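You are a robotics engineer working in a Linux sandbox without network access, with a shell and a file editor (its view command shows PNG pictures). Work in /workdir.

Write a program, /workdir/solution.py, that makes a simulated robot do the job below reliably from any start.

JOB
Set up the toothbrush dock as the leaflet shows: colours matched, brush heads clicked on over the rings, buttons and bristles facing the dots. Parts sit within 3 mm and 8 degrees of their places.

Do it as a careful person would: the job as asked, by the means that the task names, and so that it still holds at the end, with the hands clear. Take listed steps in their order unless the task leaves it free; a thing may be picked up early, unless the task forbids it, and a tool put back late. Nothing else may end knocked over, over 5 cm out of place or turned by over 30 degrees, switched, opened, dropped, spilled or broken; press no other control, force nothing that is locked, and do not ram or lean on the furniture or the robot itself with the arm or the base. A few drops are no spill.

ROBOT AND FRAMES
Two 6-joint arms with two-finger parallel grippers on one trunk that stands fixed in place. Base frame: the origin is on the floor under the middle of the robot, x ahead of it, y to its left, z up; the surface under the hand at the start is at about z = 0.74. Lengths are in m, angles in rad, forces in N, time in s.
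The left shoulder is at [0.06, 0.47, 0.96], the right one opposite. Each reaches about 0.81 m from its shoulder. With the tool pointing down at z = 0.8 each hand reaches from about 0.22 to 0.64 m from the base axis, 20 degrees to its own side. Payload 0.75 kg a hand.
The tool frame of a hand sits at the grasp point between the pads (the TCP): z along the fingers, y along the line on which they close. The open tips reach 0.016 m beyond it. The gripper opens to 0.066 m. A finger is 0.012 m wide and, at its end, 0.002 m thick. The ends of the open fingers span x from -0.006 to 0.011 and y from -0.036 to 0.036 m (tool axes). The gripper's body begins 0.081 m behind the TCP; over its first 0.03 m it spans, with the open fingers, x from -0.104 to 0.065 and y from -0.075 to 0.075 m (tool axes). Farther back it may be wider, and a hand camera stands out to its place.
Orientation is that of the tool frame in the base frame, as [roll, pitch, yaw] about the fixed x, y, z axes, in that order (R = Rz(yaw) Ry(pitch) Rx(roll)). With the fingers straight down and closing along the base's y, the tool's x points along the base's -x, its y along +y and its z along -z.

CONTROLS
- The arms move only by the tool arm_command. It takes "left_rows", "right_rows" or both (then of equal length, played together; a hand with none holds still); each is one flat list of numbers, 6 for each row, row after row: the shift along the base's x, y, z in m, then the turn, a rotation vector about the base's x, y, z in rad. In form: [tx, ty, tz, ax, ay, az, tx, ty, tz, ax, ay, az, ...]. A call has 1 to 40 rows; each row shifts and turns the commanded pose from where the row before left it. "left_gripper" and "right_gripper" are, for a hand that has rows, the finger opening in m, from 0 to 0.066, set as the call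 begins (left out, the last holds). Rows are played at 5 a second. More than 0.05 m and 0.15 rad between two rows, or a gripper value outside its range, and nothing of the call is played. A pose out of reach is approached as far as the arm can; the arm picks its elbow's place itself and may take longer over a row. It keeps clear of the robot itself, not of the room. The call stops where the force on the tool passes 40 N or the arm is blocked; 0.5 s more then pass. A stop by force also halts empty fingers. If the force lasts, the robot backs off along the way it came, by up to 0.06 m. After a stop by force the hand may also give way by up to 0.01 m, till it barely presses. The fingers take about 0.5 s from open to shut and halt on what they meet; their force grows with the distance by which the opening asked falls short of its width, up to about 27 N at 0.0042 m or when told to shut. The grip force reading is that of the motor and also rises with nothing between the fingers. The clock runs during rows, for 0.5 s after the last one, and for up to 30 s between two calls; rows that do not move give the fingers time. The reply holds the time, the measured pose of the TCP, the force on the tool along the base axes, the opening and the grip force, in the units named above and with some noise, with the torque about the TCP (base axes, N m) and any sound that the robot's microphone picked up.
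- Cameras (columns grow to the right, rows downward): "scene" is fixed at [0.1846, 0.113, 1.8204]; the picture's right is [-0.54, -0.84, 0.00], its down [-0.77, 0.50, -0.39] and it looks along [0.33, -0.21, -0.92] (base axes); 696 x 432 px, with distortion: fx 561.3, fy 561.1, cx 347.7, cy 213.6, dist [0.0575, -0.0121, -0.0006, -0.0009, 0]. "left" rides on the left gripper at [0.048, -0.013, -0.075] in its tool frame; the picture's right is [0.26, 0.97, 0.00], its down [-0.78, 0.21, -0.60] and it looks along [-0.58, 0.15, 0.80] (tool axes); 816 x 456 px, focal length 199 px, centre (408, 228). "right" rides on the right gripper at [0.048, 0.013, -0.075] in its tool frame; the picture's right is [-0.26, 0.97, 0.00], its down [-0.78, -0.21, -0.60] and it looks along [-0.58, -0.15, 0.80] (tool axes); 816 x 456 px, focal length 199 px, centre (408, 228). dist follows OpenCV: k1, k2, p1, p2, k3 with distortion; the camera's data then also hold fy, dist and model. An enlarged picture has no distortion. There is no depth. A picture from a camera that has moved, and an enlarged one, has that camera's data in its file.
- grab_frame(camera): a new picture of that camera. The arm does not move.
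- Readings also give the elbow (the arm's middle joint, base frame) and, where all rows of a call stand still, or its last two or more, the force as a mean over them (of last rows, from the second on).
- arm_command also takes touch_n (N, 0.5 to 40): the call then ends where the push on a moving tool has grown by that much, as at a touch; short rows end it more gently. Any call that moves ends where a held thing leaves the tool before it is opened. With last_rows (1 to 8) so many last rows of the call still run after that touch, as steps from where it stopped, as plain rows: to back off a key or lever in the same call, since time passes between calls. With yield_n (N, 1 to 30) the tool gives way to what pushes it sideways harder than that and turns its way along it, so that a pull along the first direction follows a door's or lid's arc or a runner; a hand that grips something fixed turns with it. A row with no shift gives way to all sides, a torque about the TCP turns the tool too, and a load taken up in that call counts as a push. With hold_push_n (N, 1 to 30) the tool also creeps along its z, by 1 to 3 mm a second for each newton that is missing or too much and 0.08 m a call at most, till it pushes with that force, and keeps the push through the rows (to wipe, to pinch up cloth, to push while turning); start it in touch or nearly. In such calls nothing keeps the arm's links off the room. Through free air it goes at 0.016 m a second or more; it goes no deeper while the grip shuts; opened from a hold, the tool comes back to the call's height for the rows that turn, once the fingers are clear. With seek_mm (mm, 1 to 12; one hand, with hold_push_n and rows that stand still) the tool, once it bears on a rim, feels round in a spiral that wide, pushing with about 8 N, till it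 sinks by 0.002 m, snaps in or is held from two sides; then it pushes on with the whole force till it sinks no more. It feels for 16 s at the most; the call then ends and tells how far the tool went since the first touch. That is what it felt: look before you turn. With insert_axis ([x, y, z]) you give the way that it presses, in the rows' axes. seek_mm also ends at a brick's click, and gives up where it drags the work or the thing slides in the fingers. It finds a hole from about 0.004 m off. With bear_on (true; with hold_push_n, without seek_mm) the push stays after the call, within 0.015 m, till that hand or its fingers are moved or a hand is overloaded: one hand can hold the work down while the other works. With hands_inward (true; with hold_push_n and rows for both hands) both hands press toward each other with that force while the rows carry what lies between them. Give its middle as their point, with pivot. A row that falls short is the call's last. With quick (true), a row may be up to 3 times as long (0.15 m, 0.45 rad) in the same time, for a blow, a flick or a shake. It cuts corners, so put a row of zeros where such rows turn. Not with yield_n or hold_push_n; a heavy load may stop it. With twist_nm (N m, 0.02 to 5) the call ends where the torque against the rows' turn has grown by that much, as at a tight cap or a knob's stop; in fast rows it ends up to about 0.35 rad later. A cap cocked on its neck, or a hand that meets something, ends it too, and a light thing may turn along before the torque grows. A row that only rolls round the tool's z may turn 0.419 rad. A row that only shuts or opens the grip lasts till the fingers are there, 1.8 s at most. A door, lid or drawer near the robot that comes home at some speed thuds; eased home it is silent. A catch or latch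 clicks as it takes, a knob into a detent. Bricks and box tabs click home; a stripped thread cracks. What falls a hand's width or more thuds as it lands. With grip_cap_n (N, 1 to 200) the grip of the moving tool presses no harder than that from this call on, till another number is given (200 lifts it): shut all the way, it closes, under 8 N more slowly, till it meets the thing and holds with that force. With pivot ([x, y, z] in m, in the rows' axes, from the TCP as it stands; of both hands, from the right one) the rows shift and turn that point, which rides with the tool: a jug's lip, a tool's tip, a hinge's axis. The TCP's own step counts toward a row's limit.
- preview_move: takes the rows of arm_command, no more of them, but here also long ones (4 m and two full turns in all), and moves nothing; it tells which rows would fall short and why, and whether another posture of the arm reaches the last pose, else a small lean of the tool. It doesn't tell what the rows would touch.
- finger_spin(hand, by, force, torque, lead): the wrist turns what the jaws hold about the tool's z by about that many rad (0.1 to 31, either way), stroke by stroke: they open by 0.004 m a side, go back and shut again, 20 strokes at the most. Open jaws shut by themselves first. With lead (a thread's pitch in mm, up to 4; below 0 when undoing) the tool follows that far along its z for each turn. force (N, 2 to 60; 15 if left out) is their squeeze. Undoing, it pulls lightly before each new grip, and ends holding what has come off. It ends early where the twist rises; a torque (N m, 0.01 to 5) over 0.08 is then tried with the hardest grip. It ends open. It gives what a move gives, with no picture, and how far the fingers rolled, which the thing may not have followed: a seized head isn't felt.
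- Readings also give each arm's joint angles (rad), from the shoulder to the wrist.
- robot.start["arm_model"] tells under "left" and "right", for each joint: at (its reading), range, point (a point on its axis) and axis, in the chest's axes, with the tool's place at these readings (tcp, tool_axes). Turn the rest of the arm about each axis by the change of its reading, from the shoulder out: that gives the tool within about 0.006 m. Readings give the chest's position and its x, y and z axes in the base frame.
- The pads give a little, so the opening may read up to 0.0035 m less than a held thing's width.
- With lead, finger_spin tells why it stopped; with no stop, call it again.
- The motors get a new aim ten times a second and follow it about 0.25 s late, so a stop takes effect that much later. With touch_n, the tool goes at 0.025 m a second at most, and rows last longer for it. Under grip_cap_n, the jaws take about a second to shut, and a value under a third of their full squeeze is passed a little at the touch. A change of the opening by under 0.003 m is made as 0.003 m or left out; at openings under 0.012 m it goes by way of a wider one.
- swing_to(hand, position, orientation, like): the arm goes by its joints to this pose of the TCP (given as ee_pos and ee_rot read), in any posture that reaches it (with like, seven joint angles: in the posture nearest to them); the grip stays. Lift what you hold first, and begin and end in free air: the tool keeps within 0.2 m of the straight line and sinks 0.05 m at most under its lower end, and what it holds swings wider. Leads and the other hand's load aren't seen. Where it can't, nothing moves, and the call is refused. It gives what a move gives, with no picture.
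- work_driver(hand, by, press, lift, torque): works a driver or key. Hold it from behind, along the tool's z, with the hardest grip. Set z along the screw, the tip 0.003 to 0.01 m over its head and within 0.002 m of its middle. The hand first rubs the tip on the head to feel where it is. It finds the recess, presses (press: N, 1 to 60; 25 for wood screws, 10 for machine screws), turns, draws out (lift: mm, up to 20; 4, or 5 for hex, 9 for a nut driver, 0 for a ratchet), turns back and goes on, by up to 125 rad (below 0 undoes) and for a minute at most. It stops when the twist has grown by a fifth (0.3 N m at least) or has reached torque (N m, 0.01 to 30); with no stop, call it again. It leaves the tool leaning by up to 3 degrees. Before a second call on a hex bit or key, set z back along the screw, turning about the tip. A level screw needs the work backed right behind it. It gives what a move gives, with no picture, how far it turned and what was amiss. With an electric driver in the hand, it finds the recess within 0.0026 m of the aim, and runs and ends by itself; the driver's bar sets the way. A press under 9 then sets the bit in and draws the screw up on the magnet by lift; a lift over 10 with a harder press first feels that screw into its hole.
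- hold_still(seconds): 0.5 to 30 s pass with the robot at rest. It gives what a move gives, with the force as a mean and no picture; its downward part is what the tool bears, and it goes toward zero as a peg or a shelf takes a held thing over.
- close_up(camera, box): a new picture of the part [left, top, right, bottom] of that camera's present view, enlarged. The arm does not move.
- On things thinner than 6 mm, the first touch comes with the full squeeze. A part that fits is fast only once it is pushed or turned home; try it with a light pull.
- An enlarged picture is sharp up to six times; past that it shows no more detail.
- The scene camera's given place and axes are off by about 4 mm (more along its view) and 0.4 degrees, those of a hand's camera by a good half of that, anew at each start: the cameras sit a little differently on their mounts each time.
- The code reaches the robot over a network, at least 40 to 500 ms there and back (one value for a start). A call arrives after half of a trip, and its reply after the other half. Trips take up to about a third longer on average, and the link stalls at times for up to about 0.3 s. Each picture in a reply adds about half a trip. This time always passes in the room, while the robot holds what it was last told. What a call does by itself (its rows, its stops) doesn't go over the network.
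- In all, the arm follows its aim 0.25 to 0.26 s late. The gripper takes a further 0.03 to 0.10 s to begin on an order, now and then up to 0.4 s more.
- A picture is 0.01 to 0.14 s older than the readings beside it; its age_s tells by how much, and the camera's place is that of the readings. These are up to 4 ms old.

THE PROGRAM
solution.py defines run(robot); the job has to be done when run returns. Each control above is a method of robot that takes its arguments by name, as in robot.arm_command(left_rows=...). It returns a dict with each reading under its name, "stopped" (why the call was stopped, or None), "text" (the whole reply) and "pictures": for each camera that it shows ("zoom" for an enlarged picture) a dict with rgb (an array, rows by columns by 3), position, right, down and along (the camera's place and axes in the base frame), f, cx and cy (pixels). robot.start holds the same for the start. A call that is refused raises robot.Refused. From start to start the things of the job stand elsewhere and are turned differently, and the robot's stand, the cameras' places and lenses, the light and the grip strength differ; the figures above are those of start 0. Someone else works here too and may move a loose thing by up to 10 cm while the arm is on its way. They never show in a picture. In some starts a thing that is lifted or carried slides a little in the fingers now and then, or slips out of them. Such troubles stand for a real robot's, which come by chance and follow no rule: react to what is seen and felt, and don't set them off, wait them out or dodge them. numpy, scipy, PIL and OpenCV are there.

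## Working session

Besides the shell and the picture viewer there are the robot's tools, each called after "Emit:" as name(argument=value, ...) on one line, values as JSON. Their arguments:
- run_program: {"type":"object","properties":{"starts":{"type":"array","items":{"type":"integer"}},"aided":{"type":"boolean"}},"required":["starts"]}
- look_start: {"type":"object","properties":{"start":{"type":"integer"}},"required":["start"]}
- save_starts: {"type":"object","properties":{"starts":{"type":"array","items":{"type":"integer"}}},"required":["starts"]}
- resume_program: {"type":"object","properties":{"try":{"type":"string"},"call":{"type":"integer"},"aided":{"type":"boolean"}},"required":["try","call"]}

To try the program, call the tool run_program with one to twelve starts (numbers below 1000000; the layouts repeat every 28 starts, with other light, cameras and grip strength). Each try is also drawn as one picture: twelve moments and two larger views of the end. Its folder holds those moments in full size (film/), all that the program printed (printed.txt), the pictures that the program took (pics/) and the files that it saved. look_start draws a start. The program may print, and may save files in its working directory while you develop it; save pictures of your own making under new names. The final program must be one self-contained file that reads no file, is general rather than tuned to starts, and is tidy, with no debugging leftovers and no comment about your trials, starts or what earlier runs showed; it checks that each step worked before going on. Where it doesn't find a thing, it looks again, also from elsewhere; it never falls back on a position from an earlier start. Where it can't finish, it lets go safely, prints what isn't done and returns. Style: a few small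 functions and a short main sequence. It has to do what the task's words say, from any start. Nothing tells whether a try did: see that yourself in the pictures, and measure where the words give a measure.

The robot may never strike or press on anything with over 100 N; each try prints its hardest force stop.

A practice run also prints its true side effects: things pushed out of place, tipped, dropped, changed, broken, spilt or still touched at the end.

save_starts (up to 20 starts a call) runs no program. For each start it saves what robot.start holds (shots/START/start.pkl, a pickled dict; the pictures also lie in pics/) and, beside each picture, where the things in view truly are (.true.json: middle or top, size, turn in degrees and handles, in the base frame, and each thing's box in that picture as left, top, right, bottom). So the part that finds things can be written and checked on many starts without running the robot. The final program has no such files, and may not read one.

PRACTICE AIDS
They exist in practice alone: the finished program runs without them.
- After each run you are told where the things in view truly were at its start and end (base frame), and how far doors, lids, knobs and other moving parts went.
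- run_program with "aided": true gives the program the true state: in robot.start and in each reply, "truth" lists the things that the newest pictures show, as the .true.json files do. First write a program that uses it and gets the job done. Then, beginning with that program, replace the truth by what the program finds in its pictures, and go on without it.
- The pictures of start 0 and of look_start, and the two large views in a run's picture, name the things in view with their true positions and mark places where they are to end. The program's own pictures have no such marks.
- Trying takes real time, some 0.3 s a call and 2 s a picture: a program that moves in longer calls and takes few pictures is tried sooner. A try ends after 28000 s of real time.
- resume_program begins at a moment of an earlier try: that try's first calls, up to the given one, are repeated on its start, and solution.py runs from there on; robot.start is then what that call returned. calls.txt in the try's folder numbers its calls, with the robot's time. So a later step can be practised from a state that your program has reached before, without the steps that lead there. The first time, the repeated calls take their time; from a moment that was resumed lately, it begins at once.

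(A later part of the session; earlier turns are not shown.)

```bash
cd /workdir && cat src/e_arm.py src/f_world.py src/h_move.py
```

```text
# ---------------------------------------------------------------- arms

UPPER_ARM, FOREARM, HAND = np.array([0.06, 0.0, 0.3]), 0.3, 0.1998
TOOL_AXES = np.array([[0, 0, 1], [0, 1, 0], [-1, 0, 0]], float)
JOINT_LOW = np.array([-3.05, -1.81, 0.04, -3.05, 0.0, -3.05])
JOINT_HIGH = np.array([3.05, 1.22, 3.1, 3.05, 2.19, 3.05])
STIFFNESS = np.array([200, 290, 350, 70, 200, 70])
JOINT_STEP = np.array([0.06, 0.06, 0.07, 0.11, 0.11, 0.13])
OPEN = 0.066


def about(axis, angle):
    """Rotation matrices about the x, y or z axis (0, 1, 2)."""
    R = np.zeros(np.shape(angle) + (3, 3))
    i, j = (axis + 1) % 3, (axis + 2) % 3
    R[..., axis, axis] = 1
    R[..., i, i] = R[..., j, j] = np.cos(angle)
    R[..., j, i], R[..., i, j] = np.sin(angle), -np.sin(angle)
    return R


def forward(shoulder, q):
    """Tool poses for joint angles (... x 6)."""
    q = np.moveaxis(np.asarray(q, float), -1, 0)
    upper = about(2, q[0]) @ about(1, q[1])
    fore = upper @ about(1, q[2] - np.pi / 2)
    T = np.zeros(q.shape[1:] + (4, 4))
    T[..., :3, :3] = fore @ about(0, q[3]) @ about(1, q[4]) @ about(0, q[5]) @ TOOL_AXES
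    T[..., :3, 3] = shoulder + upper @ UPPER_ARM + FOREARM * fore[..., 0] + HAND * T[..., :3, 2]
    T[..., 3, 3] = 1
    return T


def backward(shoulder, T):
    """Joint angles for tool poses; out of reach the elbow comes out straight."""
    w = T[..., :3, 3] - HAND * T[..., :3, 2] - shoulder
    a, d, crook = norm(UPPER_ARM), norm(w), np.arctan2(UPPER_ARM[0], UPPER_ARM[2])
    elbow = np.arccos(np.clip((d ** 2 - a ** 2 - FOREARM ** 2) / (2 * a * FOREARM), -1, 1))
    lean = np.arccos(w[..., 2] / d) - np.arctan2(FOREARM * np.sin(elbow), a + FOREARM * np.cos(elbow))
    q = [np.arctan2(w[..., 1], w[..., 0]), lean - crook, elbow + crook]
    M = np.swapaxes(about(2, q[0]) @ about(1, q[1] + q[2] - np.pi / 2), -1, -2) @ T[..., :3, :3] @ TOOL_AXES.T
    return np.stack(q + [np.arctan2(M[..., 1, 0], -M[..., 2, 0]), np.arccos(np.clip(M[..., 0, 0], -1, 1)),
                         np.arctan2(M[..., 0, 1], M[..., 0, 2])], -1)


def jacobian(shoulder, q, point=(0, 0, 0)):
    """How a point of the tool shifts, and the tool turns, with each joint."""
    T = forward(shoulder, q + np.r_[np.zeros((1, 6)), np.eye(6) * 1e-5]) @ pose(point)
    return np.array([gap(T[0], B) for B in T[1:]]).T / 1e-5


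def friction(q):
    """For each joint: how far its aim must be set off against gravity, and its dead band to either side."""
    elbow = UPPER_ARM[0] * np.cos(q[1]) + UPPER_ARM[2] * np.sin(q[1])
    fore = FOREARM * np.sin(q[1] + q[2])
    hand = 0.09 * (np.sin(q[1] + q[2]) * np.cos(q[4]) + np.cos(q[1] + q[2]) * np.sin(q[4]) * np.cos(q[3]))
    on_elbow = 9.8 * fore + 6.4 * hand
    on_shoulder = 17.2 * elbow + on_elbow
    sag = np.array([0, -3.7 * on_shoulder, -3.0 * on_elbow, 0, 0, 0])
    return sag * 1e-3, np.array([2.0, 7 + 2.1 * on_shoulder, 2.3 * on_elbow, 1.5, 1.5, 1.5]) * 1e-3


def camera_pose(picture):
    axes = np.array([picture["right"], picture["down"], picture["along"]], float).T
    return pose(picture["position"], Rotation.from_matrix(axes).as_matrix())


class Retry(Exception):
    """A step did not work out; look again and plan anew."""


class Bump(Retry):
    """The hand has met something, which may have been pushed away."""


class Lost(Retry):
    """A thing is not where it was."""

    def __init__(self, thing):
        super().__init__("the " + thing.name + " is not where it was")
        self.thing = thing


class Failure(Exception):
    """The job cannot be carried on."""


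class Arm:
    """One arm, driven by its joints' true angles: the readings plus the offsets that the camera has shown."""

    def __init__(self, robot, side):
        self.robot, self.side = robot, side
        start = robot.start
        self.shoulder = np.add(start["chest position"], np.array(start["arm_model"][side]["point"][1]) @ start["chest axes"])
        self.offset, self.slack = np.zeros(6), np.zeros(6)
        self.load = None
        self.take(start)
        self.aim = self.aim_for(self.read, self.slack)
        self.mount = self.given_mount = inv(self.T) @ camera_pose(start["pictures"][side])
        self.lens = start["pictures"][side]

    def take(self, reply):
        read = pose(reply[self.side + "_ee_pos"], Rotation.from_euler("xyz", reply[self.side + "_ee_rot"]).as_matrix())
        self.read, self.width = backward(self.shoulder, read), reply[self.side + "_grip_width"]
        self.reply = reply
        if self.load and self.load.kind == "head" and "heard: snap" in reply["text"]:
            self.load.clicked = True

    @property
    def q(self):
        return self.read + self.offset

    @property
    def T(self):
        """The tool's pose."""
        return forward(self.shoulder, self.q)

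    def joints(self, T):
        return backward(self.shoulder, T)

    def aim_for(self, read, slack):
        return forward(self.shoulder, read + friction(read)[0] + slack)

    def send(self, aims, opening=None, **options):
        """Plays the rows that lead from the present aim through these."""
        rows = []
        for aim in aims:
            step = gap(self.aim, aim)
            n = int(max(norm(step[:3]) / 0.049, norm(step[3:]) / 0.148)) + 1
            rows, self.aim = rows + [step / n] * n, aim
        if opening is not None:
            options[self.side + "_gripper"] = float(np.clip(opening, 0, OPEN))
        for i in range(0, len(rows), 40):
            self.take(self.robot.arm_command(**{self.side + "_rows": np.ravel(rows[i:i + 40]).tolist()}, **options))
            if self.reply["stopped"]:
                self.aim = forward(self.shoulder, self.read)
                raise (Bump if "force" in self.reply["stopped"] else Retry)(self.reply["stopped"])

    def relax(self):
        """Takes back whatever push the arm is making."""
        self.slack = np.zeros(6)
        self.send([self.aim_for(self.read, 0)])

    def grip(self, opening, squeeze=200):
        self.send([self.aim], opening, grip_cap_n=squeeze)

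    def follow(self, path, opening=None, extra=0, touching=False):
        """Moves through a list of joint angles, one a row, with the aims set ahead by the joints' friction.

        What is then still missing is put down to friction, unless the tool may be touching something."""
        begin, read, slack, aims = self.read, self.read, self.slack, []
        for q in path:
            step = q - self.offset - read
            slack = np.where(np.abs(step) > 4e-4, np.sign(step) * friction(read + step)[1], slack)
            if not aims and len(path) > 1 and not touching:
                aims.append(self.aim_for(read, slack))
            read = read + step
            aims.append(self.aim_for(read, slack + extra))
        self.send(aims, opening)
        band = friction(self.read)[1]
        went = (np.abs(self.read - begin) > 4e-3) & (np.abs(slack) > 0.99 * friction(read)[1]) & (slack * (self.read - begin) > 0)
        self.slack = np.where(went, np.sign(slack) * band, np.clip(slack + read - self.read, -band, band))
        if not touching:
            self.aim = self.aim_for(self.read, self.slack)

    def line(self, start, goal, step):
        """Joint angles along a straight line of the tool."""
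        way = gap(start, goal)
        n = int(max(norm(way[:3]) / step, norm(way[3:]) / (5 * step))) + 1
        return self.joints(np.array([moved(start, way * (k + 1) / n) for k in range(n)]))

    def glide(self, goal, step=0.012, **options):
        self.follow(self.line(self.T, goal, step), **options)

    def yielding(self, point, force):
        """How far the soft joints give way to a force that the tool puts on this point."""
        return jacobian(self.shoulder, self.q, apply(inv(self.T), point))[:3].T @ force / STIFFNESS


# ---------------------------------------------------------------- what stands where

FAR, HIGH = 0.67, TABLE + 0.165


def white_of(rgb):
    """The colour cast of the brightest pixels that are not clipped."""
    pixels = rgb.reshape(-1, 3).astype(float)
    pixels = pixels[pixels.max(1) < 250]
    cast = np.median(pixels[pixels.min(1) >= np.percentile(pixels.min(1), 85)], 0)
    return cast / cast.mean()


class World:
    """The arms and all that is known about the things on the table."""

    def __init__(self, robot):
        self.robot = robot
        self.arms = [Arm(robot, side) for side in ("left", "right")]
        self.white = {arm: white_of(arm.lens["rgb"]) for arm in self.arms}
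        self.dock = Thing("dock", dock_shape(), standing(120))
        self.trays = [Thing("tray", tray_shape(), standing(45, np.pi)) for _ in range(2)]
        self.steps = leaflet_steps(self.dock)
        self.seats = [seat for step in self.steps for seat in step]
        self.parts = list(dict.fromkeys(part for seat in self.seats for part in seat.parts))
        self.stands, self.lost, self.surveying, self.high, self.home = [], {}, True, HIGH, None

    @property
    def things(self):
        return [thing for thing in [self.dock] + self.trays + self.stands + self.parts if thing.T is not None]

    def obstacles(self, skip=None):
        return [(thing.shape, thing.T) for thing in self.things if thing is not skip]

    def look(self, arm, around=None):
        """A view from an arm's camera: all of it, or enlarged so that it just holds these points."""
        size, zoom = np.array(arm.lens["rgb"].shape[1::-1]), 1
        if around is not None:
            q = apply(inv(arm.T @ arm.mount), around)
            uv = np.clip(q[:, :2] / np.maximum(q[:, 2:], 0.01) * arm.lens["f"] + size / 2, 0, size)
            zoom = min(6, (size / (np.ptp(uv, axis=0) + 16)).min())
        if zoom < 1.2:
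            picture = self.robot.grab_frame(camera=arm.side)["pictures"][arm.side]
        else:
            half = size / zoom / 2
            middle = np.clip((uv.min(0) + uv.max(0)) / 2, half, size - half)
            box = [int(x) for x in (*(middle - half), *(middle + half))]
            picture = self.robot.close_up(camera=arm.side, box=box)["pictures"]["zoom"]
        arm.read = arm.joints(camera_pose(picture) @ inv(arm.given_mount))
        return View(picture, arm.T @ arm.mount, self.white[arm], self.obstacles() + [(finger_shape(arm.width), arm.T)])

    def floor(self, P):
        """The height of the table, tray or dock under these points."""
        height = np.full(np.shape(P)[:-1], TABLE)
        for thing, half, top in [(tray, (0.105, 0.13), TRAY_FLOOR) for tray in self.trays] + [(self.dock, (0.146, 0.042), DOCK_FLOOR)]:
            if thing.T is not None:
                height[(np.abs(apply(inv(thing.T), P)[..., :2]) < half).all(-1)] = TABLE + top
        return height

    def within(self, P, distance):
        """Which points lie in front of the robot and no farther than this from a shoulder, seen from above."""
        return (P[..., 0] > 0.18) & np.any([norm((P - arm.shoulder)[..., :2]) < distance for arm in self.arms], 0)

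    def unseen(self, P, radii):
        """How far spheres reach in where something may stand unseen: behind or beside the work, or low in a survey."""
        height = P[..., 2] - TABLE
        behind = P[..., 0] + radii - (FAR + 0.3 * height)
        edge = max([tray.T[1, 3] + 0.13 for tray in self.trays if tray.T is not None] + [0.36])
        beside = np.minimum(np.minimum(P[..., 1] + radii - edge, P[..., 0] + radii - 0.5), 0.15 - height + radii)
        low = (self.high - P[..., 2] + radii) * self.surveying
        return np.maximum(np.maximum(behind, beside), np.maximum(low, 0)).max(-1)

    def free_spots(self, part):
        """Places on the bare table or a tray with room around them."""
        P = np.stack(np.meshgrid(np.arange(0.34, 0.63, 0.035), np.arange(-0.35, 0.36, 0.035), TABLE), -1).reshape(-1, 3)
        P[:, 2] = self.floor(P)
        P = P[P[:, 2] < TABLE + DOCK_FLOOR / 2]
        room = clearance(P[:, None] + UP * 0.008, np.zeros(1), self.obstacles(skip=part), 0.06)
        return [Seat("spot", None, p / MM, 4, [part]) for p in P[room >= min(part.shape.balls()[:, 3].max() + 0.022, room.max())]]


# ---------------------------------------------------------------- moving

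def hand_and_load(arm, opening=0):
    balls = hand_balls(max(arm.width, opening))
    if arm.load:
        load = arm.load.shape.balls()
        balls = np.r_[balls, np.c_[apply(arm.load.place, load[:, :3]), load[:, 3]]]
    return balls


def room(world, arm, tools, balls):
    """The least gap, up to 3 cm, that the hand has at these poses."""
    P, radii = spheres(arm, tools, balls)
    above = (P[..., 2] - radii).min(-1) - TABLE
    return np.min([clearance(P, radii, world.obstacles(skip=arm.load)), above, 0.03 - world.unseen(P, radii)], 0)


def arch(q, r, lift):
    """A way between two postures, in half rows, on which the shoulder lifts the arm by up to this angle."""
    rise = np.eye(6)[1] * lift
    rows = int(((np.abs(r - q) + np.pi * rise) / JOINT_STEP).max()) + 2
    share = np.linspace(0, 1, 2 * rows + 1)[:, None]
    return q + (r - q) * share - rise * np.sin(np.pi * share)


def travel(world, arm, goal, opening=None):
    """Takes the hand and its load to a pose: up and back as far as needed, across or over, and down again."""
    balls = hand_and_load(arm, opening or 0)

    def gaps(path):
        return room(world, arm, forward(arm.shoulder, path), balls)

    def ways_out(T):
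        """Straight ways from T to places with more room, each with its cost and the room at its end."""
        home = unit((arm.shoulder - T[:3, 3]) * [1, 1, 0])
        for up in (0, 0.03, 0.06, 0.1, 0.14, 0.19):
            for back in (0 * UP, -0.05 * T[:3, 2], 0.05 * home, 0.11 * home):
                shift = UP * up + back
                if not shift.any() or strain(arm, shifted(T, shift)) < NO_WAY:
                    path = np.r_[[arm.joints(T)], arm.line(T, shifted(T, shift), 0.016)]
                    free = gaps(path)
                    yield norm(shift) + 60 * max(min(free[0], 0.012) - MM - free.min(), 0), path, free[-1]

    outs, ins = list(ways_out(arm.T)), list(ways_out(goal))
    ways = [(a[0] + b[0] + 0.4 * lift, min(a[2], b[2], 0.025), a[1], b[1], lift) for a in outs for b in ins for lift in (0, 0.15, 0.3, 0.45)]
    best, route = np.inf, None
    for cost, ends, away, into, lift in sorted(ways, key=lambda way: way[0] - 20 * way[1]):
        if cost - 20 * ends >= best:
            break
        across = arch(away[-1], into[-1], lift)
        free = min(gaps(across).min(), ends)
        if free > min(ends - 2 * MM, 0.012) and cost - 20 * free < best:
            best, route = cost - 20 * free, np.r_[away[1:], across[2::2], into[-2::-1]]
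            info = cost, ends * 1e3, free * 1e3, lift
    if route is None:
        raise Retry("the " + arm.side + " hand has no free way")
    print("  route %.2f ends %.0f free %.0f lift %.2f" % info)
    arm.follow(route, opening)


def park(world, arm):
    """Takes a hand up and to its own side, out of the other's way."""
    goal = pose((0.32, arm.shoulder[1], 1.05), downward(0, 20 * DEG))
    if norm(gap(arm.T, goal)[:3]) > 0.05:
        travel(world, arm, goal)


def make_way(world, arm):
    park(world, world.arms[1 - world.arms.index(arm)])


def viewpoint(world, arm, point, distance, azimuth, lean):
    """The cost and tool pose of the best view of a point from about this distance and direction."""
    azimuths, leans, scales = np.meshgrid(TURNS, np.arange(-15, 61, 7.5) * DEG, (0.85, 1, 1.2, 1.45))
    tools = np.zeros(leans.shape + (4, 4))
    tools[..., :3, :3], tools[..., 3, 3] = downward(azimuths, leans), 1
    sight = arm.mount[:3, 3] + distance * scales[..., None] * unit(np.array([-0.12, 0, 1]))
    tools[..., :3, 3] = point - np.einsum("...ij,...j->...i", tools[..., :3, :3], sight)
    cost = strain(arm, tools) + (wrap(azimuths - azimuth) / 0.4) ** 2 + ((leans - lean) / 0.2) ** 2 + (np.log(scales) / 0.25) ** 2
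    best = np.argsort(cost, axis=None)[:200]
    tools, cost = tools.reshape(-1, 4, 4)[best], cost.ravel()[best]
    cost += ((0.03 - room(world, arm, tools, hand_and_load(arm))) / 0.004) ** 2
    return cost.min(), tools[cost.argmin()]


def bearing(arm, point):
    return np.arctan2(*(point - arm.shoulder)[1::-1])


def peer(world, arms, point, distance, turn=0.0, lean=0.0, azimuth=None):
    """Aims the camera of the best placed of some arms at a point. turn counts from the arm's own direction."""
    views = {arm: viewpoint(world, arm, point, distance, bearing(arm, point) + turn if azimuth is None else azimuth, lean)
             for arm in arms}
    arm = min(views, key=lambda arm: views[arm][0])
    make_way(world, arm)
    if views[arm][0] < NO_WAY:
        travel(world, arm, views[arm][1])
    return arm
```

```bash
cd /workdir && cat src/i_find.py src/k_dock.py src/z_main.py
```

```text
# ---------------------------------------------------------------- finding things

POSTS = [(0.46, 0.0), (0.48, -0.36), (0.5, 0.26), (0.6, -0.36), (0.36, -0.2), (0.33, -0.42), (0.36, 0.16), (0.5, 0.48),
         (0.5, -0.16), (0.62, 0.2), (0.36, -0.55), (0.66, -0.14), (0.68, -0.5), (0.36, 0.44), (0.7, 0.05)]
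COARSE = (12, 8, 5, 3, 2)
ABSENT, LIKELY, SURE = range(3)


def pixels(view, shape, T, length):
    return length * view.f[0] / norm(apply(T, shape.middle) - view.eye)


def spread_of(shift, height, tilt, yaw):
    return np.array([shift * MM, shift * MM, height * MM, tilt, tilt, yaw])


def track(view, thing, reach, spread, others=()):
    """Finds a thing again within reach (mm) of its pose, or near other poses. Returns its pose and the share of its edges found."""
    shape, T = thing.shape, thing.T
    start = best_shift(view, shape, T, max(pixels(view, shape, T, reach * MM), 4))
    found = [fit(view, shape, T, spread, COARSE[2:])] + [fit(view, shape, first, spread, COARSE, T) for first in (start, T)]
    found += [fit(view, shape, other, spread, (18,) + COARSE) for other in others]
    scores = [support(view, shape, placed) @ [2, -1] - 4 * (k > 0) - 10 * (k > 2) for k, placed in enumerate(found)]
    T = found[np.argmax(scores)]
    return T, share(view, shape, T)


def best_of(view, shape, starts, spread):
    """The best fit from some first guesses, and by how many edge points it beats those that are turned otherwise."""
    found = [fit(view, shape, T, spread, (18,) + COARSE) for T in starts]
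    scores = np.array([support(view, shape, placed) @ [2, -1] for placed in found])
    best = found[scores.argmax()]
    others = [score for score, placed in zip(scores, found) if norm(gap(best, placed)[3:]) > 30 * DEG]
    return best, scores.max() - max(others, default=0)


def rolls(T, pivot=(0, 0, 0)):
    """The pose T in eight turns about a line along its axis."""
    return [T @ pose(pivot) @ turn @ inv(pose(pivot)) for turn in standing(8)]


def faced(view, handle, T, belief):
    """The pose T of a handle or its half turn, whichever has the button where the picture shows it, or else where it was believed to be.

    Also returns whether the picture tells."""
    eye = apply(inv(T), view.eye)
    side = np.sign(eye[1])
    panel = np.array([(x, side * 11.3, z) for x in (-2, 0, 2) for z in range(58, 100, 3)]) * MM
    shown = view.shows(apply(T, panel), skip=handle.shape) & (side * unit(eye - panel)[:, 1] > 0.15)
    plain = sample(view.plane(*handle.shape.tints), view.project(apply(T, panel))[None])[0] > 0.15
    vote = side * np.mean(shown * np.where(plain, 1, -1))
    return T @ upright(0 * UP, np.pi * (vote + 0.5 * T[:3, 1] @ belief[:3, 1] < 0)), abs(vote) > 0.6


def mistakes(thing, T):
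    """The poses that can be taken for T from afar."""
    if thing.kind == "tray":
        steps = np.arange(-2, 3) * 0.025
        return [T @ upright((x, y, 0), yaw) for x in steps for y in steps for yaw in (0, np.pi / 2)]
    return rolls(T, thing.shape.heart) if thing.keyed else [T]


def slid(view, shape, T, reach):
    """The pose T, moved on its level by up to about reach (m) to where its outline matches best."""
    middle = apply(T, shape.middle)
    seen_at = apply(best_shift(view, shape, T, pixels(view, shape, T, reach)), shape.middle)
    return shifted(T, view.at_height(view.project(seen_at), middle[2]) - middle)


def close_view(world, arm, thing, poses):
    """A close-up that holds a thing in all these poses."""
    thing.put(poses[0])
    view = world.look(arm, np.concatenate([apply(T, thing.shape.points(0.015)) for T in poses]))
    thing.put(None)
    return view


def heading(world, arm, thing, T):
    """Finds the way in which a lying thing points."""
    heart = pose(apply(T, thing.shape.heart))
    turned = [heart @ turn @ inv(heart) @ T for turn in standing(24)]
    view = close_view(world, arm, thing, turned)
    return best_of(view, thing.shape, [slid(view, thing.shape, T, 0.012) for T in turned], spread_of(10, 6, 0.2, 0.2))[0]


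def examine(world, arm, thing, T, rough=False):
    """Checks a pose in a close-up. Returns the refined pose and how sure it is."""
    shape, belief = thing.shape, T
    view = close_view(world, arm, thing, [T])
    spread = spread_of(20, 20, 0.08, 0.1) if rough else spread_of(10, 4, 0.02 if tilt_of(T) < 0.2 else 0.2, 0.3)
    if thing.kind == "tray":
        spread = spread_of(10, 0.5, 0.01, 0.3)
    if thing.kind == "handle" and tilt_of(T) < 0.2:
        view.blockers.append((stand_shape(60, 60, 1, 14), T))
    T, lead = best_of(view, shape, [slid(view, shape, start, 0.014) for start in mistakes(thing, T)], spread)
    if thing.keyed and colour_score(view, shape, T) > 0.1:
        T, lead = best_of(view, shape, rolls(T), spread)
    T, turn_known = faced(view, thing, T, belief) if thing.kind == "handle" else (T, lead > 15 or not thing.keyed)
    seen, due = support(view, shape, T)
    whole = min(len(shape.edges(apply(inv(T), view.eye))[1]), 560)
    likely = seen > 0.5 * due and seen > 0.3 * whole and colour_score(view, shape, T) > 0.15
    sure = likely and seen > 0.62 * due and seen > 0.5 * whole and turn_known
    note(view, thing, T, seen, due, whole, int(likely) + int(sure), lead)
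    return T, SURE if sure else LIKELY if likely else ABSENT


def note(*a):
    pass


def unexplained(world, arm, view, thing):
    """A mask of the pixels that are not taken up by the fingers or by known things which look like this one."""
    groups = [apply(part.T, part.shape.points(3 * MM)) for part in world.parts if part.T is not None]
    if thing.kind == "tray":
        groups += [apply(tray.T, tray.shape.points()) for tray in world.trays if tray.T is not None]
    if world.dock.T is not None and thing is not world.dock:
        groups += [apply(world.dock.T, np.array(circle(9, 22, 8, (x, -26))) * MM) for x in SOCKETS.values()]
    free = np.ones(view.size[::-1], np.float32)
    for points in groups + [apply(arm.T, corners) for corners in finger_shape(arm.width).corners]:
        if apply(inv(view.T), points)[:, 2].min() > 0.005:
            cv2.fillConvexPoly(free, cv2.convexHull(np.clip(view.project(points), -2000, 3000).astype(np.int32)), 0)
    free[[0, -1]] = free[:, [0, -1]] = 0
    return free


def offers(world, arm, view, things, fallen):
    """Where in a wide view these things may stand, or those that may have fallen lie: (score, name, pose), likeliest first."""
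    found = []
    for thing in {thing.name: thing for thing in things}.values():
        free, count = unexplained(world, arm, view, thing), 1 + sum(other.name == thing.name for other in things)
        for lies in (False, True)[:1 + (thing in fallen)]:
            stances = [T for T in thing.stances if (tilt_of(T) > 0.5) == lies]
            if stances:
                places = proposals(view, thing.shape, stances, free, count, lambda P: world.within(P, 0.72 if lies else 0.78))
                found += [(score - 0.1 * lies, thing.name, T) for score, T in places]
    return sorted(found, key=lambda offer: -offer[0])


def identify(world, arm, view, things, least, fallen=(), rough=False):
    """Places those of the things that a wide view and its close-ups show. Returns the ones that are not sure yet."""
    doubtful = []
    for _, name, T in offers(world, arm, view, things, fallen):
        thing = next((thing for thing in things if thing.name == name and thing.T is None), None)
        if thing is None or colour_score(view, thing.shape, T, unexplained(world, arm, view, thing)) < least / (1 + (thing.kind == "ring")):
            continue
        if thing in world.parts:
            heart = apply(T, thing.shape.heart)
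            T = shifted(T, view.at_height(view.project(heart), heart[2] + world.floor(heart) - TABLE) - heart)
        T, grade = examine(world, arm, thing, heading(world, arm, thing, T) if tilt_of(T) > 0.5 else T, rough)
        twins, apart = [other for other in world.things if other.kind == thing.kind], 0.2 if thing.kind == "tray" else 0.012
        if grade and all(norm(apply(other.T, thing.shape.middle) - apply(T, thing.shape.middle)) > apart for other in twins):
            thing.put(T)
            doubtful += [thing] * (grade == LIKELY)
    return doubtful


def confirm(world, thing, rough=False):
    """Looks at a thing from near by, and from more sides if need be. It counts as not found if the doubt remains."""
    T, votes = thing.T, 0
    for turn in (0, 1, -1):
        arm = peer(world, world.arms, apply(T, thing.shape.middle), 0.22 if thing in world.parts else 0.3, turn, 0.45)
        seen_at, grade = examine(world, arm, thing, T, rough)
        T, votes = seen_at if grade else T, votes + grade
        thing.put(T)
        if grade == SURE:
            return
    if votes < 2:
        thing.put(None)


def search(world, things, near=None, rough=False):
    """Looks from one place after another, then from other sides and for fainter signs, until these things are found."""
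    posts = [np.array([*post, TABLE]) for post in POSTS]
    if near is not None:
        near = np.array([*near[:2], TABLE])
        posts = sorted(posts + [near], key=lambda post: norm(post - near))
    world.surveying = True
    for count, (turn, post) in enumerate((turn, post) for turn in (0, 0.9, -0.9) for post in posts):
        missing = [thing for thing in things if thing.T is None and (thing.kind != "tray" or turn == 0)]
        if missing:
            arm = peer(world, world.arms, post, 0.3 - 0.04 * abs(turn), turn)
            wary = near is not None or count > 2
            fallen = [thing for thing in missing if near is not None or turn or (wary and thing.kind != "ring")]
            for thing in identify(world, arm, world.look(arm), missing, 0.14 if turn else 0.22 if wary else 0.35, fallen, rough):
                confirm(world, thing, rough)
    world.surveying = False
    for thing in things:
        if thing.T is None and thing.kind != "tray":
            raise Failure("the " + thing.name + " was not found")
        if thing.T is not None and not rough:
            floor = world.floor(thing.T[:3, 3]) if thing in world.parts else TABLE
            if thing not in world.parts or (tilt_of(thing.T) < 0.1 and abs(thing.T[2, 3] - floor) < 0.008):
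                thing.put(upright((*thing.T[:2, 3], floor), yaw_of(thing.T)))


def survey(world):
    """Finds the trays and all parts, and notes the holders and pegs in which parts stand."""
    search(world, world.parts + world.trays)
    for part in world.parts:
        if part.kind in STANDS and tilt_of(part.T) < 0.2 and world.floor(part.T[:3, 3]) > TABLE:
            world.stands.append(Thing(part.kind + " stand", stand_shape(*STANDS[part.kind])))
            world.stands[-1].put(part.T)
    world.home = world.dock.T
    return True


# ---------------------------------------------------------------- calibration

def calibrate_mount(world, arm):
    """Corrects the camera's place on the hand by where it sees the open fingers."""
    fingers = finger_shape(arm.width)
    fingers.solids = []
    view = world.look(arm, apply(arm.T, [(5 * MM, y, z) for y in (-0.047, 0.047) for z in (0.018, -0.02)]))
    view.blockers = []
    starts = [best_shift(view, fingers, shifted(arm.T, view.T[:3, 2] * depth * MM), 60) for depth in range(-9, 10, 3)]
    found = [fit(view, fingers, T, spread_of(4, 4, 0.004, 0.004), (18,) + COARSE, arm.T) for T in starts]
    T = max(found, key=lambda T: share(view, fingers, T))
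    print("mount", arm.side, share(view, fingers, T), gap(arm.T, T) * 1e3)
    if share(view, fingers, T) > 0.78:
        arm.mount = inv(T) @ view.T


def solve_offsets(world, sights):
    """Sets the joint offsets and the dock's pose that best explain all sights of it."""
    def dock(x):
        return upright((x[12], x[13], TABLE), x[14])

    def misses(x):
        offsets = dict(zip(world.arms, (x[:6], x[6:12])))
        return np.array([gap(forward(arm.shoulder, read + offsets[arm]) @ arm.mount @ seen, dock(x)) for arm, read, seen in sights])

    first = np.r_[world.arms[0].offset, world.arms[1].offset, world.dock.T[:2, 3], yaw_of(world.dock.T)]
    x = least_squares(lambda x: np.r_[(misses(x) / spread_of(2.5, 2.5, 0.008, 0.008)).ravel(), x[:12] / 0.03], first).x
    world.arms[0].offset, world.arms[1].offset = x[:6], x[6:12]
    world.dock.put(dock(x))
    print("calib miss", norm(misses(x)[:, :3]).max() * 1e3)


def calibrate(world):
    """Finds the dock, and learns the true joint angles and the colour cast from views of it by both hands."""
    dock, sights = world.dock, []
    for arm in world.arms:
        calibrate_mount(world, arm)
    search(world, [dock], rough=True)
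    world.surveying = True
    for arm in world.arms[::-1]:
        for turn, lean, distance in ((0, 0, 0.3), (0.9, 0.3, 0.27), (0, 0.7, 0.33), (-0.9, 0.3, 0.27), (0, 0.2, 0.4), (0.4, 0, 0.25)):
            peer(world, [arm], dock.T[:3, 3], distance, turn, lean)
            if arm.mount is arm.given_mount:
                calibrate_mount(world, arm)
            view, last = world.look(arm), dock.T
            dock.put(None)
            T = None if identify(world, arm, view, [dock], 0.14, rough=True) else dock.T
            dock.put(last)
            if T is not None:
                plate = apply(T, np.array([(x, y, 20) for x in range(-130, 131, 4) for y in range(-42, 43, 4)]) * MM)
                world.white[arm] = white_of(sample(view.rgb, view.project(plate[view.shows(plate, skip=dock.shape)])[None]) * world.white[arm])
                sights.append((arm, arm.read, inv(view.T) @ T))
                solve_offsets(world, sights)
    return len({arm for arm, _, _ in sights}) == 2


# ---------------------------------------------------------------- bringing the dock within reach

def end_cost(world, T):
    """What it would cost to fill the far one of the end seats, with the dock at T and the brushes on it."""
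    brushes, now = Thing("brushes", brushes_shape()), world.dock.T
    brushes.put(T)
    world.stands.append(brushes)
    world.dock.put(T)
    seat = max(world.steps[-1], key=lambda seat: seat.T[0, 3])
    part = seat.parts[0]
    cost = min(rate(world, arm, part, Grasps(part), shifted(seat.T, UP * 4 * MM), seat.depth + HOVER)[0].min() for arm in world.arms)
    world.dock.put(now)
    world.stands.pop()
    return cost


def nearer_places(world):
    """Yields costs and poses for the dock, a little way from where it first stood, to which it can slide freely."""
    outline, now = np.array([(x, y, 8) for x in range(-140, 141, 14) for y in (-36, 36)]) * MM, world.dock.T

    def free(T):
        return clearance(apply(T, outline), np.full(len(outline), 8 * MM), world.obstacles(skip=world.dock), 0.01)

    for angle in np.arange(90, 271, 30) * DEG:
        for turn in (-15, 0, 15):
            step = gap(now, moved(world.home, np.r_[0.035 * about(2, angle)[:, 0], UP * turn * DEG]))
            way = [moved(now, step * share) for share in (0.3, 0.55, 0.8, 1)]
            if min(free(T) for T in way) > free(now) - MM:
                yield np.mean([min(end_cost(world, T), 60) for T in way[2:]]), way[-1]


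def drags(world):
    """Yields the ways to drag the dock by one of its middle sockets: cost, arm, socket, grasp, and the hand's last pose."""
    places = list(nearer_places(world))
    for x in sorted(SOCKETS.values(), key=abs)[:3]:
        socket = Part("socket", stand_shape(17, 15, 11, 19), (), [(13, 39, 8, (0, 15, 30, 150, 165, 180, 195, 210, 330, 345), 0)])
        socket.put(world.dock.T @ pose((x * MM, 6 * MM, DOCK_FLOOR)), world.dock)
        grasps = Grasps(socket)
        for arm in world.arms:
            take = rate(world, arm, socket, grasps, socket.T, 0)[0] + grasps.costs + abs(x) / 10
            for cost, T in places:
                costs = take + strain(arm, T @ socket.place @ grasps.poses)
                grasp = grasps.poses.reshape(-1, 4, 4)[costs.argmin()]
                yield cost + 0.2 * costs.min(), arm, socket, grasp, T @ socket.place @ grasp


def pull(arm, goal):
    """Moves the tool to a pose against whatever holds it back."""
    bias = 0
    for q in arm.line(arm.T, goal, 0.007):
        arm.send([arm.aim_for(q - arm.offset, bias)])
        bias += 0.4 * (q - arm.q)
        print("  pull", gap(goal, arm.T) * 1e3, arm.reply[arm.side + "_wrist_force"], arm.width)


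def bring_near(world):
    """Draws the empty dock a little way over the table if its far seat would be hard to reach. Returns whether it can stay."""
    dock, now = world.dock, end_cost(world, world.dock.T)
    if now < 7:
        return True
    cost, arm, socket, grasp, goal = min(drags(world), key=lambda drag: drag[0], default=[NO_WAY] * 5)
    if cost > min(now - 3, 55):
        return True
    print(">> drag", now, cost, arm.side, socket.place[:3, 3] * 1e3, gap(socket.T @ grasp, goal) * 1e3, "lean %.0f" % (np.arccos(-grasp[2, 2]) / DEG))
    make_way(world, arm)
    travel(world, arm, socket.T @ grasp @ pose(-UP * BACK_OFF), 0.05)
    check_base(world, arm, dock, socket.T)
    for _ in range(2):
        arm.glide(socket.T @ grasp, 0.008)
    arm.grip(0)
    with suppress(Retry):
        if abs(arm.width - 0.032) < 6 * MM:
            pull(arm, goal)
    world.lost[dock] = arm.T @ inv(socket.place @ grasp)
    let_go(arm, 0.05)


# ---------------------------------------------------------------- the job

def assemble(world):
    """Fills the seats step by step as the leaflet has them, in each step the far ones first."""
    for step in world.steps:
        for seat in sorted(step, key=lambda seat: -norm(seat.T[:3, 3] - world.arms[1].shoulder)):
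            persist(world, carry, seat)


def withdraw(world):
    """Puts down whatever is still held and takes the hands clear."""
    for arm in world.arms:
        with suppress(Retry):
            if arm.load:
                set_down(world, arm)
    for arm in world.arms:
        with suppress(Retry):
            park(world, arm)


def run(robot):
    world = World(robot)
    try:
        persist(world, calibrate)
        persist(world, survey)
        persist(world, bring_near)
        assemble(world)
    except Failure as failure:
        print("Stopped:", failure)
    withdraw(world)
    missing = [seat.name for seat in world.seats if seat.part is None]
    print("Not in place: " + ", ".join(missing) if missing else "The dock is set up.")
```

```bash
cd /workdir && cat src/b_shape.py src/d_view.py
```

```text
# ---------------------------------------------------------------- shapes

def section(level, at, angle):
    """Points of a rounded rectangle (z, half x, half y, corner radius; mm) with these outward normals."""
    z, a, b, r = level if len(level) == 4 else (level[0],) + (level[1],) * 3
    c, s = np.cos(angle), np.sin(angle)
    return np.c_[at[0] + (a - r) * np.sign(c) + r * c, at[1] + (b - r) * np.sign(s) + r * s, z + 0 * c] * MM


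def circle(radius, z, n=6, at=(0, 0)):
    angle = (np.arange(n) + 0.2) * 2 * np.pi / n
    return list(np.c_[at[0] + radius * np.cos(angle), at[1] + radius * np.sin(angle), np.full(n, z)])


class Shape:
    """A part as its picture edges and as the convex solids that hide things. Sizes are given in mm.

    Each edge has a kind: what lies on its inner side (a colour, 'light', 'dark' or 'any')."""
    FACETS = np.arange(16) * np.pi / 8 + 1e-6
    AROUND = np.arange(360) * DEG + 1e-6

    def __init__(self):
        self.curves, self.walls, self.solids, self.blocks, self.corners, self.marks = [], [], [], [], [], []

    def line(self, kind, a, b, out, step=2.0):
        a, b = np.array(a) * MM, np.array(b) * MM
        n = max(2, int(norm(b - a) / MM / step))
        P = a + (b - a) * ((np.arange(n) + 0.5) / n)[:, None]
        self.curves.append((kind, P, np.tile(unit(b - a), (n, 1)), np.tile(out, (n, 1)), 0, None))

    def rim(self, kind, level, at=(0, 0), end=0, frame=None, step=2.0):
        """A closed edge. At a top or bottom end (1, -1) it only counts in the outline, on a side's frame only from the front."""
        ring = section(level, at, np.r_[self.AROUND, 1e-6])
        way = np.r_[0, np.cumsum(norm(np.diff(ring, axis=0)))]
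        n = max(20, int(way[-1] / MM / step))
        s = (np.arange(n) + 0.5) / n * way[-1]
        P = np.array([np.interp(s, way, ring[:, i]) for i in range(3)]).T
        angle = np.interp(s, way, np.arange(361) * DEG)
        out = np.c_[np.cos(angle), np.sin(angle), 0 * angle]
        along = np.cross(UP, out)
        if frame is not None:
            P, along, out = apply(frame, P), along @ frame[:3, :3].T, out @ frame[:3, :3].T
        self.curves.append((kind, P, along, out, end, frame))

    def body(self, kind, levels, at=(0, 0), step=2.0):
        """A stack of frusta; their outlines count as edges unless kind is None."""
        for low, high in zip(levels, levels[1:]):
            A, B = section(low, at, self.FACETS), section(high, at, self.FACETS)
            N = self.wall_normals(A, B, self.FACETS)
            self.solids.append((np.r_[N, [UP, -UP]], np.r_[(N * A).sum(1), B[0, 2], -A[0, 2]]))
            half = (np.maximum(A.max(0), B.max(0)) - np.r_[at, 0] * MM)[:2]
            self.blocks.append([*np.multiply(at, MM), *half, max(low[-1], high[-1]) * MM, A[0, 2], B[0, 2]])
            if kind:
                A, B = section(low, at, self.AROUND), section(high, at, self.AROUND)
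                self.walls.append((kind, A, B, self.wall_normals(A, B, self.AROUND), step))

    def hull(self, corners):
        self.corners.append(np.array(corners) * MM)
        planes = np.unique(ConvexHull(self.corners[-1]).equations.round(7), axis=0)
        self.solids.append((planes[:, :3], -planes[:, 3]))

    def mark(self, kind, inside, outside):
        """Points that show this colour from all sides, and points around that should not."""
        for points, weight in ((inside, 1), (outside, -0.8)):
            self.marks += [(kind, np.array(p) * MM, weight / len(points)) for p in points]

    @property
    def tints(self):
        return {kind for kind, _, _ in self.marks}

    @property
    def heart(self):
        """The middle of the coloured marks."""
        return np.mean([p for _, p, weight in self.marks if weight > 0], 0)

    def distance(self, P):
        """How far points (own frame) lie outside the solids."""
        found = np.full(P.shape[:-1], np.inf)
        for x, y, a, b, r, low, high in self.blocks:
            u, v = np.abs(P[..., 0] - x) - (a - r), np.abs(P[..., 1] - y) - (b - r)
            side = np.hypot(np.maximum(u, 0), np.maximum(v, 0)) - r
            end = np.maximum(low - P[..., 2], P[..., 2] - high)
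            found = np.minimum(found, np.hypot(np.maximum(side, 0), np.maximum(end, 0)) + np.minimum(np.maximum(side, end), 0))
        return found

    def points(self, margin=0.0):
        """Points all round the solids."""
        return np.concatenate([section(np.array([z, a + margin, b + margin, r + margin]) / MM, (x / MM, y / MM), self.FACETS)
                               for x, y, a, b, r, low, high in self.blocks for z in (low - margin, high + margin)])

    @property
    def middle(self):
        return UP * max(block[6] for block in self.blocks) / 2

    def balls(self):
        """Spheres (x, y, z, radius) that fill the solids."""
        found = []
        for x, y, a, b, _, low, high in self.blocks:
            r = max(a, b)
            inset = min(r, (high - low) / 2)
            found += [(x, y, z, r) for z in np.linspace(low + inset, high - inset, 1 + int((high - low) / max(r, 0.008)))]
        return np.array(found)

    @staticmethod
    def wall_normals(A, B, angle):
        return unit(np.cross(np.c_[-np.sin(angle), np.cos(angle), 0 * angle], B - A))

    def edges(self, eye):
        """Kinds, points, tangents and outward directions of the edges seen from eye (own frame), fewer where seen end on."""
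        found = []
        for kind, P, along, out, end, frame in self.curves:
            keep = ((eye - P) * out).sum(1) * (eye - P)[:, 2] * end <= 0
            if frame is not None:
                keep &= unit(eye - P) @ frame[:3, 2] > 0.2
            found.append((kind, P[keep], along[keep], out[keep] + end * UP))
        for kind, A, B, N, step in self.walls:
            facing = ((eye - A) * N).sum(1) > 0
            for i in np.flatnonzero(facing != np.roll(facing, 1)):
                n = max(2, int(norm(B[i] - A[i]) / MM / step))
                P = A[i] + (B[i] - A[i]) * ((np.arange(n) + 0.5) / n)[:, None]
                found.append((kind, P, np.tile(unit(B[i] - A[i]), (n, 1)), np.tile(N[i], (n, 1))))
        kinds = np.concatenate([np.full(len(f[1]), f[0], "U8") for f in found])
        P, along, out = (np.concatenate([f[i] for f in found]) for i in (1, 2, 3))
        across = np.minimum(1.5 * norm(np.cross(along, unit(P - eye))), 1)
        keep = (np.diff(np.cumsum(across).round(), prepend=0) > 0) & ~self.hides(eye, P, -0.35 * MM)
        return kinds[keep], P[keep], along[keep], out[keep]

    def hides(self, eye, P, margin):
        """Which points lie behind the solids, grown by margin, as seen from eye (own frame)."""
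        hidden = np.zeros(len(P), bool)
        for N, d in self.solids:
            rate = (P - eye) @ N.T
            t = (d + margin - N @ eye) / np.where(np.abs(rate) < 1e-12, 1e-12, rate)
            enter = np.where(rate < 0, t, 0).max(1)
            hidden |= enter < np.minimum(np.where(rate >= 0, t, 1).min(1), 1)
        return hidden


# ---------------------------------------------------------------- pictures

FAINT = 0.05


def tint(rgb):
    """Colour without its brightness: red against green, and blue against both."""
    r, g, b = np.moveaxis(np.log(np.asarray(rgb, np.float32) + 12), -1, 0)
    return np.stack([(r - g) * 0.707, (b - (r + g) / 2) * 0.816], -1)


def sample(image, uv):
    """Values of an image at an array (rows x columns x 2) of pixel places."""
    uv = uv.astype(np.float32)
    return cv2.remap(image, uv[..., 0], uv[..., 1], cv2.INTER_LINEAR, borderMode=cv2.BORDER_REPLICATE)


class View:
    """A picture with the pose of its camera and the shapes that may stand in the way."""

    def __init__(self, picture, T, white=(1, 1, 1), blockers=()):
        self.rgb = picture["rgb"].astype(np.float32) / np.float32(white)
        self.f = np.array([picture["f"], picture.get("fy", picture["f"])])
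        self.centre = np.array([picture["cx"], picture["cy"]]) - 0.5
        if "dist" in picture:
            K = np.array([[self.f[0], 0, self.centre[0]], [0, self.f[1], self.centre[1]], [0, 0, 1]])
            self.rgb = cv2.undistort(self.rgb, K, np.array(picture["dist"], float))
        self.size = np.array(self.rgb.shape[1::-1])
        self.T, self.blockers = T, list(blockers)
        self.soft = cv2.GaussianBlur(self.rgb, (0, 0), 0.8)
        self.tint, self.planes = tint(self.soft), {}

    @property
    def eye(self):
        return self.T[:3, 3]

    def project(self, P):
        q = apply(inv(self.T), P)
        return q[..., :2] / np.maximum(q[..., 2:], 1e-3) * self.f + self.centre

    def ray(self, uv):
        q = (np.asarray(uv, float) - self.centre) / self.f
        return unit(np.concatenate([q, np.ones(q.shape[:-1] + (1,))], -1)) @ self.T[:3, :3].T

    def at_height(self, uv, z):
        d = self.ray(uv)
        return self.eye + d * ((z - self.eye[2]) / np.minimum(d[..., 2:], -1e-3))

    def shows(self, P, border=3, skip=None):
        uv = self.project(P)
        seen = ((uv > border) & (uv < self.size - 1 - border)).all(-1)
        for shape, T in self.blockers:
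            if shape is not skip:
                seen &= ~shape.hides(apply(inv(T), self.eye), apply(inv(T), P), 0.8 * MM)
        return seen

    def plane(self, kind):
        """An image that is high where the picture looks like this kind."""
        if kind not in self.planes:
            if kind == "any":
                value = np.log(self.soft + 12)
            elif kind in ("light", "dark"):
                value = np.log(self.soft.mean(2) + 12) * (-1.5 if kind == "dark" else 1.5)
            elif kind == "shade":
                level = np.log(self.soft.mean(2) + 12)
                value = np.clip((np.percentile(level[:len(level) // 2], 60) - level) / 0.5, 0, 0.9)
            else:
                hue = unit(TINTS[kind])
                along, across = self.tint @ hue, np.abs(self.tint @ [-hue[1], hue[0]])
                value = np.clip((along - 1.6 * across) / norm(TINTS[kind]), 0, 0.9)
            self.planes[kind] = value.astype(np.float32)
        return self.planes[kind]

    def outline(self, shape, T):
        """The edges of a shape at pose T that this picture should show, with pixels and normals."""
        kinds, P, along, out = shape.edges(apply(inv(T), self.eye))
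        W = apply(T, P)
        uv = self.project(W)
        tangent = unit(self.project(apply(T, P + 0.1 * MM * along)) - uv)
        normal = tangent @ np.array([[0, 1], [-1, 0]])
        normal *= np.sign((normal * (self.project(apply(T, P + 0.1 * MM * out)) - uv)).sum(1))[:, None]
        keep = self.shows(W, skip=shape)
        return kinds[keep], P[keep], uv[keep], normal[keep]

    def contrast(self, kinds, uv, normal, width):
        """How well each place (edges x trials x 2) looks like its edge."""
        score = np.zeros(uv.shape[:2], np.float32)
        for kind in set(kinds):
            rows = kinds == kind
            off = normal[rows, None] * width
            step, change = (sample(self.plane(k), uv[rows] - off) - sample(self.plane(k), uv[rows] + off) for k in (kind, "any"))
            score[rows] = norm(change) if kind == "any" else step + (kind in TINTS) * np.clip(step, 0, 0.05) * 8 * norm(change)
        return score

    def seek_edges(self, kinds, uv, normal, reach):
        """For each edge point, how far along its normal the picture has that edge, and whether it does."""
        s = np.arange(-reach - 4, reach + 4.1, 0.5)
        places = uv[:, None] + normal[:, None] * s[:, None]
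        score = self.contrast(kinds, places, normal, 1.5)
        rows = np.arange(len(uv))
        best = (np.minimum(score, 0.5 + 0.1 * score) * np.exp(-0.5 * (s / reach) ** 2) * (np.abs(s) <= reach)).argmax(1)
        best = np.clip(best, 8, len(s) - 9)
        side = normal[:, None, ::-1] * [1, -1]
        profile = sum(sample(self.rgb, places + k * side) for k in (-1, 0, 1))
        colour = unit(profile[rows, best + 5] - profile[rows, best - 5])
        slope = gaussian_filter1d((profile * colour[:, None]).sum(2), 1.8, axis=1, order=1)
        near = best[:, None] + np.arange(-5, 6)
        peak = near[rows, slope[rows[:, None], near].argmax(1)]
        a, b, c = (slope[rows, peak + k] for k in (-1, 0, 1))
        sub = np.clip(0.5 * (a - c) / np.minimum(a - 2 * b + c, -1e-6), -1, 1)
        return s[peak] + 0.5 * sub, (score[rows, best] > FAINT) & (np.abs(peak - best) < 5)


def best_shift(view, shape, T, reach):
    """The pose T, moved across the view by up to reach pixels to where its outline matches best."""
    kinds, P, uv, normal = view.outline(shape, T)
    if len(P) < 8:
        return T
    every = slice(None, None, 1 + len(P) // 160)
    step = max(1.5, reach / 24)
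    grid = np.stack(np.meshgrid(*[np.arange(-reach, reach + 0.1, step)] * 2), -1).reshape(-1, 2)
    middle = apply(T, P.mean(0))
    nearness = norm(middle - view.eye) / norm(apply(T, P[every]) - view.eye)
    score = view.contrast(kinds[every], uv[every, None] + grid * nearness[:, None, None], normal[every], max(2.0, step))
    weight = np.array([1.0 if k in TINTS else 0.4 for k in kinds[every]])
    score = weight @ np.clip(score, -0.1, 0.5) / weight.sum() * (1 - 0.15 * (norm(grid) / reach) ** 2)
    ray = view.ray(view.project(middle) + grid[score.argmax()])
    return shifted(T, view.eye + ray * norm(middle - view.eye) - middle)


def fit(view, shape, T, spread, reach, prior=None):
    """Refine the pose T of a shape on its edges in a view.

    spread is how far (m, rad; base axes) it may differ from prior."""
    prior = T if prior is None else prior
    stiff = 1 / np.asarray(spread, float)
    for r in reach:
        kinds, P, uv, normal = view.outline(shape, T)
        if len(P) < 8:
            break
        miss, ok = view.seek_edges(kinds, uv, normal, r)
        slopes = [((view.project(apply(moved(T, d), P)) - uv) * normal).sum(1) for d in np.eye(6) * 1e-5]
        J, miss = np.array(slopes).T[ok] / 1e-5, miss[ok]
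        step = np.zeros(6)
        for scale in np.geomspace(r, max(0.4, r / 5), 6):
            w = 0.5 / (1 + ((miss - J @ step) / scale) ** 2) ** 2
            step = np.linalg.solve((J.T * w) @ J + np.diag(stiff ** 2), (J.T * w) @ miss + stiff ** 2 * gap(T, prior))
        T = moved(T, step)
    return T


def support(view, shape, T):
    """How many edge points of a shape the picture shows where they belong, and how many it should show."""
    kinds, _, uv, normal = view.outline(shape, T)
    if len(uv) == 0:
        return np.zeros(2, int)
    miss, ok = view.seek_edges(kinds, uv, normal, 2)
    return np.array([(ok & (np.abs(miss) < 1)).sum(), len(uv)])


def share(view, shape, T):
    seen, due = support(view, shape, T)
    return seen / max(due, 16)


def colour_score(view, shape, T, free=1):
    """How well the colours match the marks of a shape, up to 0.9. free masks out what is known to be something else."""
    planes = {kind: view.plane(kind) * free for kind in shape.tints}
    return sum(weight * sample(planes[kind], view.project(apply(T, p))[None, None])[0, 0] for kind, p, weight in shape.marks) / len(planes)


def proposals(view, shape, stances, free, count, allowed):
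    """The scores and allowed poses on the table, near the camera, at which the colours of a wide view suit a shape best."""
    cell, levels = 3 * MM, {}
    xs, ys = (view.eye[i] + np.arange(-130, 131) * cell for i in (0, 1))
    grid = np.stack(np.meshgrid(xs, ys, 0, indexing="ij"), -1)[:, :, 0]

    def level(kind, z):
        if (kind, z) not in levels:
            levels[kind, z] = sample(view.plane(kind) * free, view.project(grid + UP * (TABLE + (z + 1) * cell)))
        return levels[kind, z]

    scores = np.zeros((len(stances),) + grid.shape[:2], np.float32)
    for score, stance in zip(scores, stances):
        for kind, p, weight in shape.marks:
            x, y, z = np.rint(apply(stance, p) / cell).astype(int)
            score += weight * np.roll(level(kind, z), (-x, -y), (0, 1))
    best = scores.max(0) / len(shape.tints)
    best[(norm(grid[..., :2] - view.eye[:2]) > 0.33) | ~allowed(grid)] = 0
    for _ in range(count):
        i, j = np.unravel_index(best.argmax(), best.shape)
        yield best[i, j], shifted(stances[scores[:, i, j].argmax()], grid[i, j] + UP * TABLE)
        best[norm(grid - grid[i, j]) < 0.03] = 0
```

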